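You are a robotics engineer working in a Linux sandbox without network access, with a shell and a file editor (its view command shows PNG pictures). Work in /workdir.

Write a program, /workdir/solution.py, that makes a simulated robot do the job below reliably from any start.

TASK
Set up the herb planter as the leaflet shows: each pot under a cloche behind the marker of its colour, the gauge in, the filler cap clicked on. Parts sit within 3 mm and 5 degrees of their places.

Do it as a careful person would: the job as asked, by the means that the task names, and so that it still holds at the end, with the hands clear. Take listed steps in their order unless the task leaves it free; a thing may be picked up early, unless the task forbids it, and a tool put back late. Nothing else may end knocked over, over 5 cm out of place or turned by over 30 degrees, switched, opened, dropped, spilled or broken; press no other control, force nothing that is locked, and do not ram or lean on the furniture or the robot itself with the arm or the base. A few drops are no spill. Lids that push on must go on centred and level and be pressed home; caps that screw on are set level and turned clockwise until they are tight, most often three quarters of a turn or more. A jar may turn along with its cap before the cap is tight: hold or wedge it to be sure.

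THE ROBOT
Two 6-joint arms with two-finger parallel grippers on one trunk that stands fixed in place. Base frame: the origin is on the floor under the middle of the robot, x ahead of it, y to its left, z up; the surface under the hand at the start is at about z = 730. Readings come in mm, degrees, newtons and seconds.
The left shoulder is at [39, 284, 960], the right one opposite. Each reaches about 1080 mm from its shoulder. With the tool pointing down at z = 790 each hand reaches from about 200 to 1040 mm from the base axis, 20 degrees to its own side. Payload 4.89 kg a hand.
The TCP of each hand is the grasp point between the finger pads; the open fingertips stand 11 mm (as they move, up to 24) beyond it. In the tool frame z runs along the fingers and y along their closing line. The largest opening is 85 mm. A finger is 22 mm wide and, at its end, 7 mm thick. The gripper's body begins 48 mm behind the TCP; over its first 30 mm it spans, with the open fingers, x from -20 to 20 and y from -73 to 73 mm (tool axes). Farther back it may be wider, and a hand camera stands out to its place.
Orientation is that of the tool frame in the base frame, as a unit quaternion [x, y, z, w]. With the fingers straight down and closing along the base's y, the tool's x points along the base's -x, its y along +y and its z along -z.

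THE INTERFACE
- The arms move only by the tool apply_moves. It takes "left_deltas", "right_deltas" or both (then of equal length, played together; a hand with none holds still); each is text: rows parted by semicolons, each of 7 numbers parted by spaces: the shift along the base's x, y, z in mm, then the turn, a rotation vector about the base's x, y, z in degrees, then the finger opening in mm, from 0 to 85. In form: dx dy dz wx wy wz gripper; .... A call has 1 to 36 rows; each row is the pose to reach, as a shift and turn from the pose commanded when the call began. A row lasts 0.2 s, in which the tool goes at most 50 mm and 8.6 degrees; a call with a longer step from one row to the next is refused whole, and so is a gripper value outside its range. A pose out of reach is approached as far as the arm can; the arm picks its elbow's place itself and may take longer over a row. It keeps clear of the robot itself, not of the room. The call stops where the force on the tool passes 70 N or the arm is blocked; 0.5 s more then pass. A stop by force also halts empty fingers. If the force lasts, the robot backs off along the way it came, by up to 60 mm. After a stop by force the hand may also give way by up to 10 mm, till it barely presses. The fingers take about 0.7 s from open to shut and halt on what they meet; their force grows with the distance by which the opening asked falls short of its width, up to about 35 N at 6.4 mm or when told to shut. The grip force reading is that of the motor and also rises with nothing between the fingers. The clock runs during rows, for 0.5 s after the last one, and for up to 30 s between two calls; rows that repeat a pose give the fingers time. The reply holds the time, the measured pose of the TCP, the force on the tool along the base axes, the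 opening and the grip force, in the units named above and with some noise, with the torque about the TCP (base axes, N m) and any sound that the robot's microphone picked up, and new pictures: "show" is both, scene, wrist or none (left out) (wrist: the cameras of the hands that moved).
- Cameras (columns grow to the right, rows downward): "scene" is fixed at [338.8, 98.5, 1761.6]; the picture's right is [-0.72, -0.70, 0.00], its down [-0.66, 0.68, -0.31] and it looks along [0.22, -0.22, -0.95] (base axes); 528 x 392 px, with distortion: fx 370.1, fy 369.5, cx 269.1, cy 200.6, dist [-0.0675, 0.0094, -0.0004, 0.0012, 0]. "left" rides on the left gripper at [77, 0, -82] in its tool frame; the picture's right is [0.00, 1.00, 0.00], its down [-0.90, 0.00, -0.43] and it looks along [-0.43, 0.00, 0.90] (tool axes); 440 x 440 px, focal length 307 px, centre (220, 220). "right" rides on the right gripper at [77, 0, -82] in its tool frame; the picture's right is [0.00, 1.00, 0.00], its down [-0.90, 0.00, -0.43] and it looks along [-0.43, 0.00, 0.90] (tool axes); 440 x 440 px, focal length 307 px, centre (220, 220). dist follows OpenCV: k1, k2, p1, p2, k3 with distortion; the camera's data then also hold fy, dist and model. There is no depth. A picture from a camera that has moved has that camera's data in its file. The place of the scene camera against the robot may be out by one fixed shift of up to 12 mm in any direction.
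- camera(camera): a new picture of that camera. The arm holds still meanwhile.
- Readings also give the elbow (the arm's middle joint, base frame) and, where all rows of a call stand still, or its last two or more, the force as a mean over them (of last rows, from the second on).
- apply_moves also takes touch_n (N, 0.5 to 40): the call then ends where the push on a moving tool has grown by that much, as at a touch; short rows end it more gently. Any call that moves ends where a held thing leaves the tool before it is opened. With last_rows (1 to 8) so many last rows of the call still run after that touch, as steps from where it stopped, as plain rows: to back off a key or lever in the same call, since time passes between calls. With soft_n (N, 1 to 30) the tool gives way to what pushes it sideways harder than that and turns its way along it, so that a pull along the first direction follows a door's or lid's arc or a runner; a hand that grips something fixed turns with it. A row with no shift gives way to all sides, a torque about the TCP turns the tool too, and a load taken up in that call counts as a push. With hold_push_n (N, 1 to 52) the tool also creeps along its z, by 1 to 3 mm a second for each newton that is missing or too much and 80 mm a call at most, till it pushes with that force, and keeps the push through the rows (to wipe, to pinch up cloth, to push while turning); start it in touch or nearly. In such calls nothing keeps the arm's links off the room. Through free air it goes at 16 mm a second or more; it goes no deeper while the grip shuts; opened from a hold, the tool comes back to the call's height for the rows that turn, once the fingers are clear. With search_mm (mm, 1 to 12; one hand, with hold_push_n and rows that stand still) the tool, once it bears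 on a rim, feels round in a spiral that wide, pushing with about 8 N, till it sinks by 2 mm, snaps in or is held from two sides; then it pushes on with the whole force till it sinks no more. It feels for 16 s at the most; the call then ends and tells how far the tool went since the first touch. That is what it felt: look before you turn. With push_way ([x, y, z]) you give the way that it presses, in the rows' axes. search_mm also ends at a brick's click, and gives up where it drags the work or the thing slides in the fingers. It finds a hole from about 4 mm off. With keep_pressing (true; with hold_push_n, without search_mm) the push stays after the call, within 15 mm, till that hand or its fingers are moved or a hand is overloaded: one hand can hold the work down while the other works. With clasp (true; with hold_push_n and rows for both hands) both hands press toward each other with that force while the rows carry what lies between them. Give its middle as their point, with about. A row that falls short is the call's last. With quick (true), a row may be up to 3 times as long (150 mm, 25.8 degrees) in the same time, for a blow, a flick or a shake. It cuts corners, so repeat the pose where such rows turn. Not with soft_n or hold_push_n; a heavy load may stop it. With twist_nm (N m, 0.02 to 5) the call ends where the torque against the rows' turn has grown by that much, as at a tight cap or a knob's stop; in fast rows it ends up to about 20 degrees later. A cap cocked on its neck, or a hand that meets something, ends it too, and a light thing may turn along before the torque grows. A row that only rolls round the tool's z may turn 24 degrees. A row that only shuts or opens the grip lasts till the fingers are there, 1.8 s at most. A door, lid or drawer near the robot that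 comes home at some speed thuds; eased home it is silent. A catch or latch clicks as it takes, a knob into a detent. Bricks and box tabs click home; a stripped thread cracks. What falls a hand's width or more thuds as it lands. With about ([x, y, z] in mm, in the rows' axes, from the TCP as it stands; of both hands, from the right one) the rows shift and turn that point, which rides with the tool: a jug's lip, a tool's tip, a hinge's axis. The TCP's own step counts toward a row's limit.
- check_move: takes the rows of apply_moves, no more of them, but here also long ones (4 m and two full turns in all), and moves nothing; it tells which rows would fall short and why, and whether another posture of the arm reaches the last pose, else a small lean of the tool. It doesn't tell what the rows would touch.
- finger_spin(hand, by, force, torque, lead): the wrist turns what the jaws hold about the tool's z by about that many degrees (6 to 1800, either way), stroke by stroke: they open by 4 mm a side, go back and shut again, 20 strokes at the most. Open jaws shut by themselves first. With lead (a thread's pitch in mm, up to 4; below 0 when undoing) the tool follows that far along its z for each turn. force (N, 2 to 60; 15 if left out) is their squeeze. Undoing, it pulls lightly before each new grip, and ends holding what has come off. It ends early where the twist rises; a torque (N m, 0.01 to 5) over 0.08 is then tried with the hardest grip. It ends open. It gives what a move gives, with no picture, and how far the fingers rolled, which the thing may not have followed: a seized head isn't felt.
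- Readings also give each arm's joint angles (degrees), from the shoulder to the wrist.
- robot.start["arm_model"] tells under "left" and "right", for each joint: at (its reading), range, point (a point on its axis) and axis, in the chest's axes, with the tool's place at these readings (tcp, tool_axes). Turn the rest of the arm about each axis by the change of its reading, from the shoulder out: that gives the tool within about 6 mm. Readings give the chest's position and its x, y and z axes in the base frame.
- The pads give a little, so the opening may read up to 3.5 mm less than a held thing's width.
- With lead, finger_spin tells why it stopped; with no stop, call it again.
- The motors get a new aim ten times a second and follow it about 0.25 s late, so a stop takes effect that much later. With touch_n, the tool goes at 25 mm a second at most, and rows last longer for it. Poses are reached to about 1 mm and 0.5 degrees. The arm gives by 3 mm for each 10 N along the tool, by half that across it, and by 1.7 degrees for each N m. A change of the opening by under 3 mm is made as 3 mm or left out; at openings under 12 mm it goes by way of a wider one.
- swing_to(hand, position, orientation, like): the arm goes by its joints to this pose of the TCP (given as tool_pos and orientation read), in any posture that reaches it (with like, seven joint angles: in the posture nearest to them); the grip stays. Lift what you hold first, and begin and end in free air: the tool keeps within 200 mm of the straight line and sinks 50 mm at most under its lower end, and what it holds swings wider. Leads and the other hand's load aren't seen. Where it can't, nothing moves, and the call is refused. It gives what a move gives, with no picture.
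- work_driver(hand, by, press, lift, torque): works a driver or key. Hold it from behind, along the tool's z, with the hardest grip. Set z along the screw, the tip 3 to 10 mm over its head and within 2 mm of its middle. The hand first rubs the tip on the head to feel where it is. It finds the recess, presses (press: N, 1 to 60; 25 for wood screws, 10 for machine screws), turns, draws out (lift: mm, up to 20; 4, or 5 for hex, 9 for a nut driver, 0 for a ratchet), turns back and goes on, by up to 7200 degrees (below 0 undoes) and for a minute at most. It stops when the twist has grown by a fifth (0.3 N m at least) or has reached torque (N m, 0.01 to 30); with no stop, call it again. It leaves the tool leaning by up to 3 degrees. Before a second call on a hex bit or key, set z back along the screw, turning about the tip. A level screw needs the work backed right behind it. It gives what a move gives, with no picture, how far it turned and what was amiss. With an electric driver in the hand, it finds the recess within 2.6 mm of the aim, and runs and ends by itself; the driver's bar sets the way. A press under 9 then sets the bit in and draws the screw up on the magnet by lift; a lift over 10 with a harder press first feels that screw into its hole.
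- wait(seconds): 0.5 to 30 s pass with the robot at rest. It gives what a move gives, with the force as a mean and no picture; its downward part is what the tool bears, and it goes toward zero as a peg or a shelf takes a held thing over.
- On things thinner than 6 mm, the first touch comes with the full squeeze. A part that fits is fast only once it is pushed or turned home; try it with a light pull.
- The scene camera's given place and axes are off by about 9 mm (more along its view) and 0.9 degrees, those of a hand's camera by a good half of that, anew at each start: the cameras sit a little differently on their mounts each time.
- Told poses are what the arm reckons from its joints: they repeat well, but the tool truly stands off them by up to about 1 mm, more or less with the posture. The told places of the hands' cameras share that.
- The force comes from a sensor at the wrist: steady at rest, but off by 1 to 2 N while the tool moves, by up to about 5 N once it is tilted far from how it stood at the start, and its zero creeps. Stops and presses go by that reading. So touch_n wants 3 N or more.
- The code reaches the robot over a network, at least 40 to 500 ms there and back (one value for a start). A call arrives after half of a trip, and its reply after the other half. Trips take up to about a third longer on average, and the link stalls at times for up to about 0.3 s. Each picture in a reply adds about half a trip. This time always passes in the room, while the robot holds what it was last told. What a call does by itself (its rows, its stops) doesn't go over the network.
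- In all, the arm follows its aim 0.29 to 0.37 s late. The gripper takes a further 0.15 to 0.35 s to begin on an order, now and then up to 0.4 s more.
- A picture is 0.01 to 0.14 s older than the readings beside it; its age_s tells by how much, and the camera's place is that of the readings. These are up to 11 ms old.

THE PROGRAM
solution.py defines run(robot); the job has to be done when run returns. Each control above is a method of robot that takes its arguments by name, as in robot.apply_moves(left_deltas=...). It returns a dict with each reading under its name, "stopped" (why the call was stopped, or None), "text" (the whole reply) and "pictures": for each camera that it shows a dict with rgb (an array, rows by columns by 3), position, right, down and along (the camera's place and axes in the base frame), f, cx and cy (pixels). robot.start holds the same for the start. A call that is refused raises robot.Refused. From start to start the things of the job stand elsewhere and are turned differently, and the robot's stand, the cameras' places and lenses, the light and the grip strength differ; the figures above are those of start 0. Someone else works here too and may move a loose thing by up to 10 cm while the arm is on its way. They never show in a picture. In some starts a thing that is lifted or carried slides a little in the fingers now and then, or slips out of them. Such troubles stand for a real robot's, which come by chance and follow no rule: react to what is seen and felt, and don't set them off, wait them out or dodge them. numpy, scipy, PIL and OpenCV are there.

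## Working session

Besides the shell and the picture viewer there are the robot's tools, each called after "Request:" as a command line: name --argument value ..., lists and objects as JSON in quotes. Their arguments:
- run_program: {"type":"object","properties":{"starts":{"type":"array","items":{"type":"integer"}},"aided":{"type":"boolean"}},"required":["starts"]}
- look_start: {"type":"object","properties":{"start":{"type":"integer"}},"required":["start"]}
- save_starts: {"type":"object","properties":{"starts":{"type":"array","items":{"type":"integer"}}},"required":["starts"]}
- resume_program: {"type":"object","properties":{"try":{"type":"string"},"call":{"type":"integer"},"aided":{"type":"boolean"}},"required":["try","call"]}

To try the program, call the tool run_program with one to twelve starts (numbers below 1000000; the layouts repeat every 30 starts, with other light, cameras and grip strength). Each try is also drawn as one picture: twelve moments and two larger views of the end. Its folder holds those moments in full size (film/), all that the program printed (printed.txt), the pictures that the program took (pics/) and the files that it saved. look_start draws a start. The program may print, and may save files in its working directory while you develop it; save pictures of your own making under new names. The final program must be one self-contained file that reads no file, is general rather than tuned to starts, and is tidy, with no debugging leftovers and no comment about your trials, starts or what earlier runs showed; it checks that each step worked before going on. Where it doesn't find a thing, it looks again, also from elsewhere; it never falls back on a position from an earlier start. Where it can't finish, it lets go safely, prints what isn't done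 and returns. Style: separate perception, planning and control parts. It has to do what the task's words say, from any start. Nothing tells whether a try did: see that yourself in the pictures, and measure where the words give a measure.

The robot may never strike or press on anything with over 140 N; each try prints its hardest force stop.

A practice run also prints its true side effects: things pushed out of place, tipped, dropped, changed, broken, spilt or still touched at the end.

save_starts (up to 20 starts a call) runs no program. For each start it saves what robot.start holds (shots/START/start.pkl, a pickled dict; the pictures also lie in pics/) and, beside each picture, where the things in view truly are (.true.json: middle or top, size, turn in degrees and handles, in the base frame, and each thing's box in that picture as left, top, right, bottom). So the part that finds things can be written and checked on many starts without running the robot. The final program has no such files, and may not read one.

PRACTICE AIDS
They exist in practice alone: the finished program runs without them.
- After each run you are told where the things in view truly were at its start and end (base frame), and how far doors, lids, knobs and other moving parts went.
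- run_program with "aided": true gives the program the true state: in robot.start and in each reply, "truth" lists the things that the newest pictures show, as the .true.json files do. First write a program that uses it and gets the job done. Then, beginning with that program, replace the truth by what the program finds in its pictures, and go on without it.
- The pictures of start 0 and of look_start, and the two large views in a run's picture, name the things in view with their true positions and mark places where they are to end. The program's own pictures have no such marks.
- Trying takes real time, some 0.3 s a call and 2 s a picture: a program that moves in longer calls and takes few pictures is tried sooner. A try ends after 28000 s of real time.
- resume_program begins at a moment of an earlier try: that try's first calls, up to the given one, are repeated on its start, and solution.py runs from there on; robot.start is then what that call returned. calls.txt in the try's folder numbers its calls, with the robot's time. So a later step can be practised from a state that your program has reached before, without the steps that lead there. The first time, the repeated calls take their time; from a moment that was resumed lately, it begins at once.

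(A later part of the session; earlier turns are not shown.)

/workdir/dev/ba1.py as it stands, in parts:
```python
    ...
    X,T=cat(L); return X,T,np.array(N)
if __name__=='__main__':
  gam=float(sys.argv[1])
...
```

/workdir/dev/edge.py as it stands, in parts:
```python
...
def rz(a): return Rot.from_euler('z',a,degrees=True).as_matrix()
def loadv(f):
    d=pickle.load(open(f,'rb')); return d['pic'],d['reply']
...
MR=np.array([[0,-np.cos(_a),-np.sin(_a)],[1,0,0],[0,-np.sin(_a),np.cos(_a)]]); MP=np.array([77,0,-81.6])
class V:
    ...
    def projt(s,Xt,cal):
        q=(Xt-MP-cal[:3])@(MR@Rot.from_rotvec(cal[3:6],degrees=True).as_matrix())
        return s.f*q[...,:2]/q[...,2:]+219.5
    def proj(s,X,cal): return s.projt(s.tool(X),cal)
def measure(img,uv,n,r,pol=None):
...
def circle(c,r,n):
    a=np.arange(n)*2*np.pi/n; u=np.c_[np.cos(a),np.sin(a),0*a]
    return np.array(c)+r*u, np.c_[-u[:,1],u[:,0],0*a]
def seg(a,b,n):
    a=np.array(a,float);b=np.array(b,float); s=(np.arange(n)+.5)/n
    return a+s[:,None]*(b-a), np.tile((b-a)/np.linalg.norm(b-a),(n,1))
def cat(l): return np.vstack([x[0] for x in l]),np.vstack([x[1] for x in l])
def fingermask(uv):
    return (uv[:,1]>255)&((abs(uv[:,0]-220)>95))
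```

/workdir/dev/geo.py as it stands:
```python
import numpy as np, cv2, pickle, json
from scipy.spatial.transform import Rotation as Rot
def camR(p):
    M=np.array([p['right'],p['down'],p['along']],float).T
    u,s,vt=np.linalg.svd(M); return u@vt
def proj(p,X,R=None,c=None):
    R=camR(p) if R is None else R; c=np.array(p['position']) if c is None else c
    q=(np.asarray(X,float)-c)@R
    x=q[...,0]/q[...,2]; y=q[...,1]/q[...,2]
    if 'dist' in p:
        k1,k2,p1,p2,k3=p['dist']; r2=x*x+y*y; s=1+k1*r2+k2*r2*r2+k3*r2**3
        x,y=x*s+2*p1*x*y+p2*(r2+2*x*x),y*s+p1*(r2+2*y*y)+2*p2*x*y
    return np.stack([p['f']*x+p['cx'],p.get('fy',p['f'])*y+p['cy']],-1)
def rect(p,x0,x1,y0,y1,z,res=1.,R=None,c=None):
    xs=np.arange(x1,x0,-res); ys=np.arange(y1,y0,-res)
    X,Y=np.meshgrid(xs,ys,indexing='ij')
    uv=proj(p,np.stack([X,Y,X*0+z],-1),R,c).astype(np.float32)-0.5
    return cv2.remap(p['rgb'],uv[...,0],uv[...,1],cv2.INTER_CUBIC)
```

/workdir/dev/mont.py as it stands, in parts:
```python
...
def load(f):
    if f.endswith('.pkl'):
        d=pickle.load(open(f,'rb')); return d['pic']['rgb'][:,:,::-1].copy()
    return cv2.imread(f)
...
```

View /workdir/pics/m1.png

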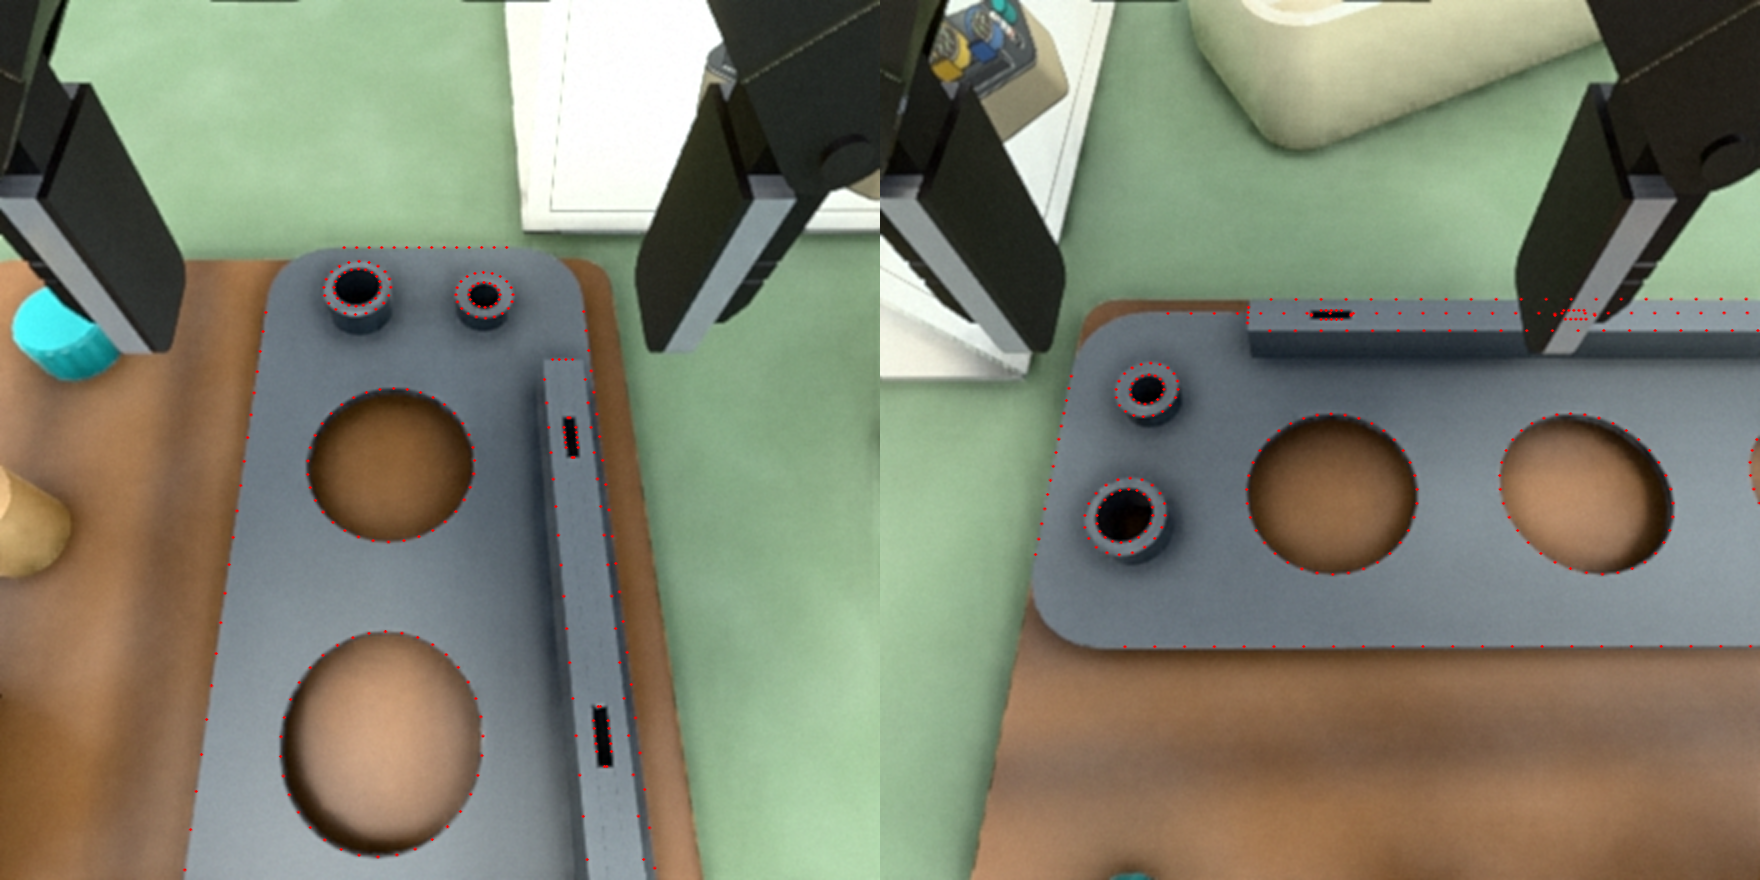

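```bash
cd /workdir
cat > dev/ba2.py <<'EOF'
import sys; sys.path.insert(0,'/workdir/dev')
from edge import *
g,cals,off=pickle.load(open('/workdir/dev/ba1.pkl','rb'))
sets=[(s,h) for s in(0,7,29) for h in('left','right')]
gaps=(85,60,40,20)
import re
def gapof(s,h,k):
    L=[l for l in open(f'/workdir/runs/005_start{s}/printed.txt') if l.startswith('move '+h)]
    i=[j for j,l in enumerate(L) if ' gap 60' in l or ' gap 59' in l][0]
    return float(re.search(r'gap (\S+)',L[i-1+k]).group(1))
views=[[V(loadv(f'/workdir/runs/005_start{s}/{h}_f{k}.pkl')[0]) for k in gaps] for s,h in sets]
gp=[[gapof(s,h,k) for k in range(4)] for s,h in sets]; print(gp)
F=dict(t85=11,t60=19,t40=23,t20=24.5,dy=0,xf=-11,xn=11,yg=1.2,yo=7,top=1.0,L=37.5,a85=0,a60=0,a40=0,a20=0,tipd=0)
K=list(F)
def model(p,k,gap):
    p=dict(zip(K,p)); t=p['t%d'%gaps[k]]; L=[];N=[];P=[]
    def add(n,e,pol): L.append(e); N.extend([n]*len(e[0])); P.extend([pol]*len(e[0]))
    for s in(1,-1):
        y=s*(gap/2+p['dy']); n0=len(L)
        add('far',seg([p['xf'],y,t-(33 if k<2 else 18)],[p['xf'],y,t-8],20),0)
        add('tip',seg([-5,y,t+p['tipd']],[5,y,t+p['tipd']],10),0)
        add('grey',seg([p['xn'],y+s*p['yg'],t-34],[p['xn'],y+s*p['yg'],t-8],20),0)
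        add('outer',seg([p['xn'],y+s*p['yo'],t-33],[p['xn'],y+s*p['yo'],t-(8 if k else 14)],14),0)
        add('top',seg([p['xn'],y+s*1.5,t-p['top']],[p['xn'],y+s*5.5,t-p['top']],6),0)
        add('base',seg([-8,y+s*p['yg'],t-p['L']],[0,y+s*p['yg'],t-p['L']],1),0)
        for X,T in L[n0:]: X[:,1]+=s*np.radians(p['a%d'%gaps[k]])*(X[:,2]-t+19)
    X,T=cat(L); return X,T,np.array(N)
def meas(v,X,T,N,c,r):
    uv=v.projt(X,c); t=v.projt(X+.1*T,c)-uv; t/=np.linalg.norm(t,axis=1)[:,None]; n=np.c_[-t[:,1],t[:,0]]
    m,ok,b=measure(v.img,uv,n,r); return m,n,ok&(N!='base')
p=np.array([F[k] for k in K],float); p0=p.copy(); C=cals[:,:6].copy()
W=np.array([5,5,2,30,30,30.])
for r in(4,3,2,1.5,1.5):
    M=[[meas(views[i][k],*model(p,k,gp[i][k]),C[i],r) for k in range(4)] for i in range(6)]
    def res(q,names=False):
        c=q[len(K):].reshape(6,6); o=[];nm=[]
        for i in range(6):
            for k in range(4):
                X,T,N=model(q[:len(K)],k,gp[i][k]); m,n,ok=M[i][k]
                o.append(((views[i][k].projt(X,c[i])-m)*n).sum(1)[ok]); nm.append(N[ok])
        if names: return np.concatenate(o),np.concatenate(nm)
        return np.concatenate(o+[((c-cals[:,:6])*W/4).ravel()]*16+[(q[:len(K)]-p0)*.05,[(q[5]+q[6])*.0]])
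    q=least_squares(res,np.r_[p,C.ravel()],loss='cauchy',f_scale=.4,max_nfev=15).x; p=q[:len(K)]; C=q[len(K):].reshape(6,6)
    e,nm=res(q,True); print(r,{str(k):(round(float(np.median(e[nm==k])),2),round(float(np.median(abs(e[nm==k]))),2)) for k in np.unique(nm)})
print({k:round(x,2) for k,x in zip(K,p.tolist())}); print((C-cals[:,:6]).round(2))
for use in((0,),(0,2),(0,1,2,3)):
  print(use)
  for i in range(6):
    def res(c): return np.concatenate([((views[i][k].projt(model(p,k,gp[i][k])[0],c)-M[i][k][0])*M[i][k][1]).sum(1)[M[i][k][2]] for k in use])
    c=least_squares(res,C[i],loss='cauchy',f_scale=.3).x
    def err(X):
        q=(X-MP-cals[i,:3])@(MR@Rot.from_rotvec(cals[i,3:6],degrees=True).as_matrix())
        d=(MR@Rot.from_rotvec(c[3:6],degrees=True).as_matrix())@q; o=MP+c[:3]
        return (o+d*(X[2]-o[2])/d[2]-X)[:2].round(2)
    print((c-cals[i,:6]).round(2),err(np.array([0,0,20.])),err(np.array([0,0,80.])),err(np.array([0,0,160.])))
ims=[]
for k in(0,2):
    v=views[3][k]; im=cv2.resize((255*(v.rgb[220:]/255.)**.6).astype(np.uint8),None,fx=3,fy=3,interpolation=cv2.INTER_CUBIC)
    for u in v.projt(model(p,k,gp[3][k])[0],C[3]): cv2.circle(im,tuple((((u-[0,220])*3+1)*16).astype(int)),14,(255,0,0),-1,cv2.LINE_AA,4)
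    ims.append(im)
cv2.imwrite('/workdir/pics/m1.png',np.vstack(ims)[:,:,::-1])
EOF
time python3 dev/ba2.py
```

```text
[[85.2, 60.4, 40.4, 20.4], [85.2, 60.4, 40.4, 20.4], [85.0, 60.5, 40.2, 20.3], [85.0, 59.8, 39.9, 19.9], [85.3, 60.5, 40.5, 20.5], [85.3, 59.9, 40.0, 20.0]]
4 {'far': (0.0, 0.21), 'grey': (0.02, 0.16), 'outer': (-0.02, 0.22), 'tip': (0.0, 0.19), 'top': (-0.04, 0.15)}
3 {'far': (-0.0, 0.21), 'grey': (0.02, 0.17), 'outer': (-0.0, 0.21), 'tip': (-0.01, 0.19), 'top': (-0.01, 0.13)}
2 {'far': (0.01, 0.21), 'grey': (0.02, 0.17), 'outer': (0.0, 0.21), 'tip': (-0.01, 0.19), 'top': (-0.02, 0.13)}
1.5 {'far': (0.0, 0.21), 'grey': (0.03, 0.17), 'outer': (-0.0, 0.21), 'tip': (-0.02, 0.18), 'top': (-0.01, 0.13)}
1.5 {'far': (0.0, 0.21), 'grey': (0.03, 0.17), 'outer': (-0.01, 0.21), 'tip': (-0.02, 0.18), 'top': (-0.01, 0.12)}
{'t85': 9.87, 't60': 17.77, 't40': 21.34, 't20': 22.96, 'dy': 0.05, 'xf': -10.69, 'xn': 11.2, 'yg': 1.42, 'yo': 6.64, 'top': 2.47, 'L': 37.5, 'a85': 0.05, 'a60': -0.03, 'a40': -0.03, 'a20': -0.04, 'tipd': 0.84}
[[ 0.03  0.06  0.85  0.01 -0.    0.01]
 [ 0.23  0.03 -0.42  0.01  0.   -0.03]
 [-0.02 -0.09  0.4   0.01 -0.01 -0.01]
 [-0.39  0.02 -0.23 -0.01  0.   -0.01]
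 [ 0.16  0.04 -0.25  0.01 -0.    0.01]
 [-0.17  0.1   0.05 -0.01  0.    0.01]]
(0,)
[ 0.09  0.13  1.06 -0.09 -0.03  0.04] [ 0.58 -0.  ] [0.25 0.01] [-0.01  0.  ]
[ 0.22 -0.32 -0.28 -0.03  0.13 -0.17] [-0.08 -0.  ] [-0.02  0.05] [-0.02  0.11]
[-0.35 -0.07  0.32  0.16 -0.02 -0.03] [ 0.3  -0.09] [ 0.34 -0.12] [ 0.49 -0.17]
[-0.36 -0.22 -0.64  0.08  0.08 -0.1 ] [-0.63 -0.01] [-0.41  0.02] [-0.22  0.06]
[-0.03 -0.1  -0.23  0.09  0.05 -0.02] [0.03 0.02] [0.16 0.05] [0.3 0.1]
[-0.19 -0.33 -0.85  0.23  0.26  0.05] [-0.3  0.2] [0.13 0.45] [0.55 0.8 ]
(0, 2)
[-0.05  0.25  0.84  0.05 -0.08  0.07] [0.65 0.01] [ 0.48 -0.02] [ 0.42 -0.07]
[ 0.04 -0.16 -0.59  0.14  0.07 -0.13] [-0.03  0.02] [0.24 0.03] [0.5  0.04]
[-0.38 -0.16  0.25  0.18  0.01 -0.06] [ 0.29 -0.1 ] [ 0.37 -0.12] [ 0.56 -0.14]
[ 0.04 -0.05  0.03 -0.26  0.01 -0.07] [-0.73 -0.01] [-0.9  -0.03] [-1.2  -0.06]
[-0.33  0.16 -0.71  0.38 -0.06  0.03] [0.14 0.03] [ 0.6  -0.02] [ 1.17 -0.08]
[ 0.57  0.34  0.68 -0.55 -0.1   0.12] [-0.41  0.08] [-0.96  0.04] [-1.72 -0.01]
(0, 1, 2, 3)
[-0.04  0.29  0.77  0.06 -0.1   0.09] [0.65 0.01] [ 0.5  -0.02] [ 0.47 -0.08]
[-0.03 -0.15 -0.83  0.24  0.07 -0.12] [-0.03  0.02] [0.37 0.04] [0.79 0.05]
[-0.59 -0.15 -0.18  0.39  0.01 -0.05] [ 0.37 -0.1 ] [ 0.7  -0.11] [ 1.21 -0.13]
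[ 0.37 -0.04  0.77 -0.56  0.01 -0.05] [-0.73  0.02] [-1.31  0.01] [-2.09  0.  ]
[-0.34  0.18 -0.91  0.42 -0.07  0.04] [0.1  0.04] [ 0.65 -0.02] [ 1.3  -0.09]
[ 1.03  0.13  2.01 -1.11  0.04  0.13] [-0.35  0.13] [-1.67  0.24] [-3.31  0.38]
real	0m9.725s
user	0m12.624s
sys	0m0.112s
```

```bash
cd /workdir; cat >> dev/ba2.py <<'EOF'
for i in range(6):
    for k in (0,2):
        X,T,N=model(p,k,gp[i][k]); m,n,ok=M[i][k]
        e=((views[i][k].projt(X,C[i])-m)*n).sum(1)
        print(i,k,' | '.join(' '.join('%s %.2f'%(nm,np.median(e[ok&(N==nm)&(np.sign(X[:,1])==s)])) for nm in('far','tip','grey','outer','top') if (ok&(N==nm)&(np.sign(X[:,1])==s)).any()) for s in(1,-1)))
EOF
python3 dev/ba2.py | tail -12
cat > dev/ba3.py <<'EOF'
import sys; sys.path.insert(0,'/workdir/dev')
from ba1 import *
g,cals,off=pickle.load(open('/workdir/dev/ba1.pkl','rb'))
sets=[(s,h,d) for s,d in((0,645),(7,695),(29,695)) for h in('left','right')]
X,T,N=model(g)
for i,(s,h,d) in enumerate(sets):
    vs=[V(loadv(f)[0]) for f in sorted(glob.glob(f'/workdir/runs/005_start{s}/{h}_v*.pkl'))]
    Xw=X@rz(cals[i,9]).T+[d,0,0]+cals[i,6:9]; Tw=T
    M=[]
    for j,v in enumerate(vs):
        uv=v.proj(Xw+off[i][j],cals[i]); t=v.proj(Xw+off[i][j]+.1*T,cals[i])-uv; t/=np.linalg.norm(t,axis=1)[:,None]; n=np.c_[-t[:,1],t[:,0]]
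        m,ok,b=measure(v.img,uv,n,1.5); ok&=~fingermask(uv)
        out=np.cross(T,[0,0,1.]); out[np.isin(N,['hole','nin','gin'])]*=-1
        ok&=(((v.pt+v.Rt@MP-Xw)*out).sum(1)<0)|np.isin(N,['slot','rail','gout'])
        M.append((m,n,ok))
    def res(q):
        o=[]
        for j,v in enumerate(vs):
            m,n,ok=M[j]; u=(v.proj(Xw+q[10+3*j:13+3*j],q[4:10])-219.5)/307.3
            u=u*(1+q[0]/100+q[1]*(u**2).sum(1,keepdims=True)/100)*307.3+219.5+q[2:4]
            o.append(((u-m)*n).sum(1)[ok])
        o3=q[10:].reshape(-1,3)
        return np.concatenate(o+[(o3-o3.mean(0)).ravel()*1.5])
    r=least_squares(res,np.r_[0,0,0,0,cals[i,:6],off[i].ravel()],loss='cauchy',f_scale=.4)
    print(s,h,'df%% k1%% dcx dcy',r.x[:4].round(2),(r.x[4:10]-cals[i,:6]).round(2),np.median(abs(r.fun)).round(3))
EOF
python3 dev/ba3.py
```

```text
0 0 far -0.23 tip -0.16 grey 0.06 outer -0.38 top 0.12 | far 0.07 tip 0.14 grey -0.05 outer 0.15 top -0.14
0 2 far -0.18 tip -0.02 grey 0.32 outer 0.01 top 0.13 | far 0.02 tip -0.05 grey -0.09 outer 0.05 top 0.09
1 0 far 0.05 tip -0.22 grey -0.10 outer -0.19 top -0.18 | far 0.23 tip 0.14 grey 0.11 outer 0.25 top -0.47
1 2 far 0.10 tip 0.07 grey 0.08 outer 0.01 top -0.02 | far -0.01 tip -0.21 grey -0.19 outer -0.09 top -0.27
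2 0 far -0.10 tip -0.07 grey -0.41 outer -0.04 top -0.04 | far 0.24 tip -0.01 grey 0.46 outer 0.16 top 0.11
2 2 far -0.01 tip 0.02 grey -0.31 outer 0.08 top -0.02 | far 0.01 tip -0.06 grey 0.23 outer -0.15 top -0.13
3 0 far 0.18 tip 0.22 grey 0.24 outer 0.14 top -0.11 | far -0.14 tip -0.33 grey -0.27 outer -0.20 top -0.36
3 2 far -0.25 tip -0.17 grey -0.17 outer -0.18 top -0.11 | far 0.04 tip 0.18 grey 0.15 outer 0.13 top 0.04
4 0 far -0.04 tip -0.12 grey -0.50 outer -0.24 top -0.16 | far -0.12 tip 0.05 grey 0.48 outer 0.12 top -0.03
4 2 far 0.24 tip 0.30 grey -0.02 outer 0.30 top 0.22 | far -0.33 tip -0.19 grey 0.13 outer -0.30 top 0.18
5 0 far 0.24 grey 0.58 outer 0.07 top 0.79 | far -0.43 tip -0.31 grey -0.81 outer -0.48 top -0.41
5 2 far -0.30 tip -0.20 grey 0.07 outer -0.35 top 0.37 | far 0.43 tip 0.53 grey -0.02 outer 0.36 top 0.12
0 left df%% k1%% dcx dcy [-0.14 -0.01 -0.08 -0.31] [-0.13 -0.06  0.44  0.05 -0.    0.  ] 0.158
0 right df%% k1%% dcx dcy [-0.12  0.16 -0.32 -0.9 ] [ 0.05 -0.12  0.24  0.12 -0.03  0.01] 0.145
7 left df%% k1%% dcx dcy [-0.04  0.09  0.06 -0.09] [-0.05 -0.    0.    0.03  0.01 -0.  ] 0.136
7 right df%% k1%% dcx dcy [-0.06  0.36  0.58 -0.57] [-0.01  0.24 -0.48  0.11  0.04 -0.01] 0.141
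29 left df%% k1%% dcx dcy [ 0.11 -0.15 -0.04 -0.16] [ 0.18 -0.05 -0.03 -0.01  0.01  0.  ] 0.15
29 right df%% k1%% dcx dcy [-0.05 -0.09 -0.04  0.45] [-0.19 -0.03 -0.13 -0.03  0.   -0.  ] 0.173
```

```bash
cd /workdir
cat > dev/side.py <<'EOF'
import sys; sys.path.insert(0,'/workdir/dev')
from edge import *
g,cals,off=pickle.load(open('/workdir/dev/ba1.pkl','rb'))
def side(f,ci,xy,w,z0,z1,res,dirv=None):
    v=V(loadv(f)[0]); c=cals[ci]; cam=v.pt+v.Rt@(MP+c[:3]); o=np.r_[xy,0]+c[6:9]
    d=o-cam; d[2]=0; d/=np.linalg.norm(d); u=np.array([d[1],-d[0],0]) if dirv is None else np.array(dirv)
    A,Z=np.meshgrid(np.arange(-w,w,res),np.arange(z1,z0,-res))
    uv=v.proj(o+A[...,None]*u+Z[...,None]*np.array([0,0,1.]),c).astype(np.float32)
    im=cv2.remap(v.rgb,uv[...,0],uv[...,1],cv2.INTER_CUBIC)[:,:,::-1].copy()
    for z in range(int(np.ceil(z0/5)*5),z1,5):
        y=int(round((z1-z)/res)); cv2.line(im,(0,y),(14,y),(0,255,255)); cv2.line(im,(int(w/res)-3,y),(int(w/res)+3,y),(255,0,255))
        if z%10==0: cv2.putText(im,str(z),(16,y+4),0,.4,(0,255,255))
    for a in range(-(w//5)*5,w,5):
        x=int(round((a+w)/res)); cv2.line(im,(x,0),(x,14 if a%10==0 else 7),(0,255,255))
    print(f,'elev',np.degrees(np.arctan2(cam[2]-(z0+z1)/2,np.hypot(*(cam-o)[:2]))).round(1),cam.round(1))
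    return im
if __name__=='__main__':
    d='/workdir/runs/004_start0/'
    ims=[side(d+'x20.pkl',0,[685,122],22,725,840,.14),side(d+'x20.pkl',0,[755,122],22,725,840,.14),side(d+'x21.pkl',0,[573,122],25,725,840,.14,[-1,0,0]),side(d+'x14.pkl',1,[550,-495],34,725,840,.14),side(d+'x15.pkl',1,[550,-605],38,725,840,.14)]
    cv2.imwrite('/workdir/pics/m1.png',np.hstack(ims))
EOF
python3 dev/side.py
```

```text
/workdir/runs/004_start0/x20.pkl elev 35.1 [714.6 273.7 891.4]
/workdir/runs/004_start0/x20.pkl elev 34.7 [714.6 273.7 891.4]
/workdir/runs/004_start0/x21.pkl elev 33.2 [567.3 256.7 870.9]
/workdir/runs/004_start0/x14.pkl elev 39.6 [ 412.6 -492.7  896.5]
/workdir/runs/004_start0/x15.pkl elev 39.6 [ 412.4 -603.   896.7]
```

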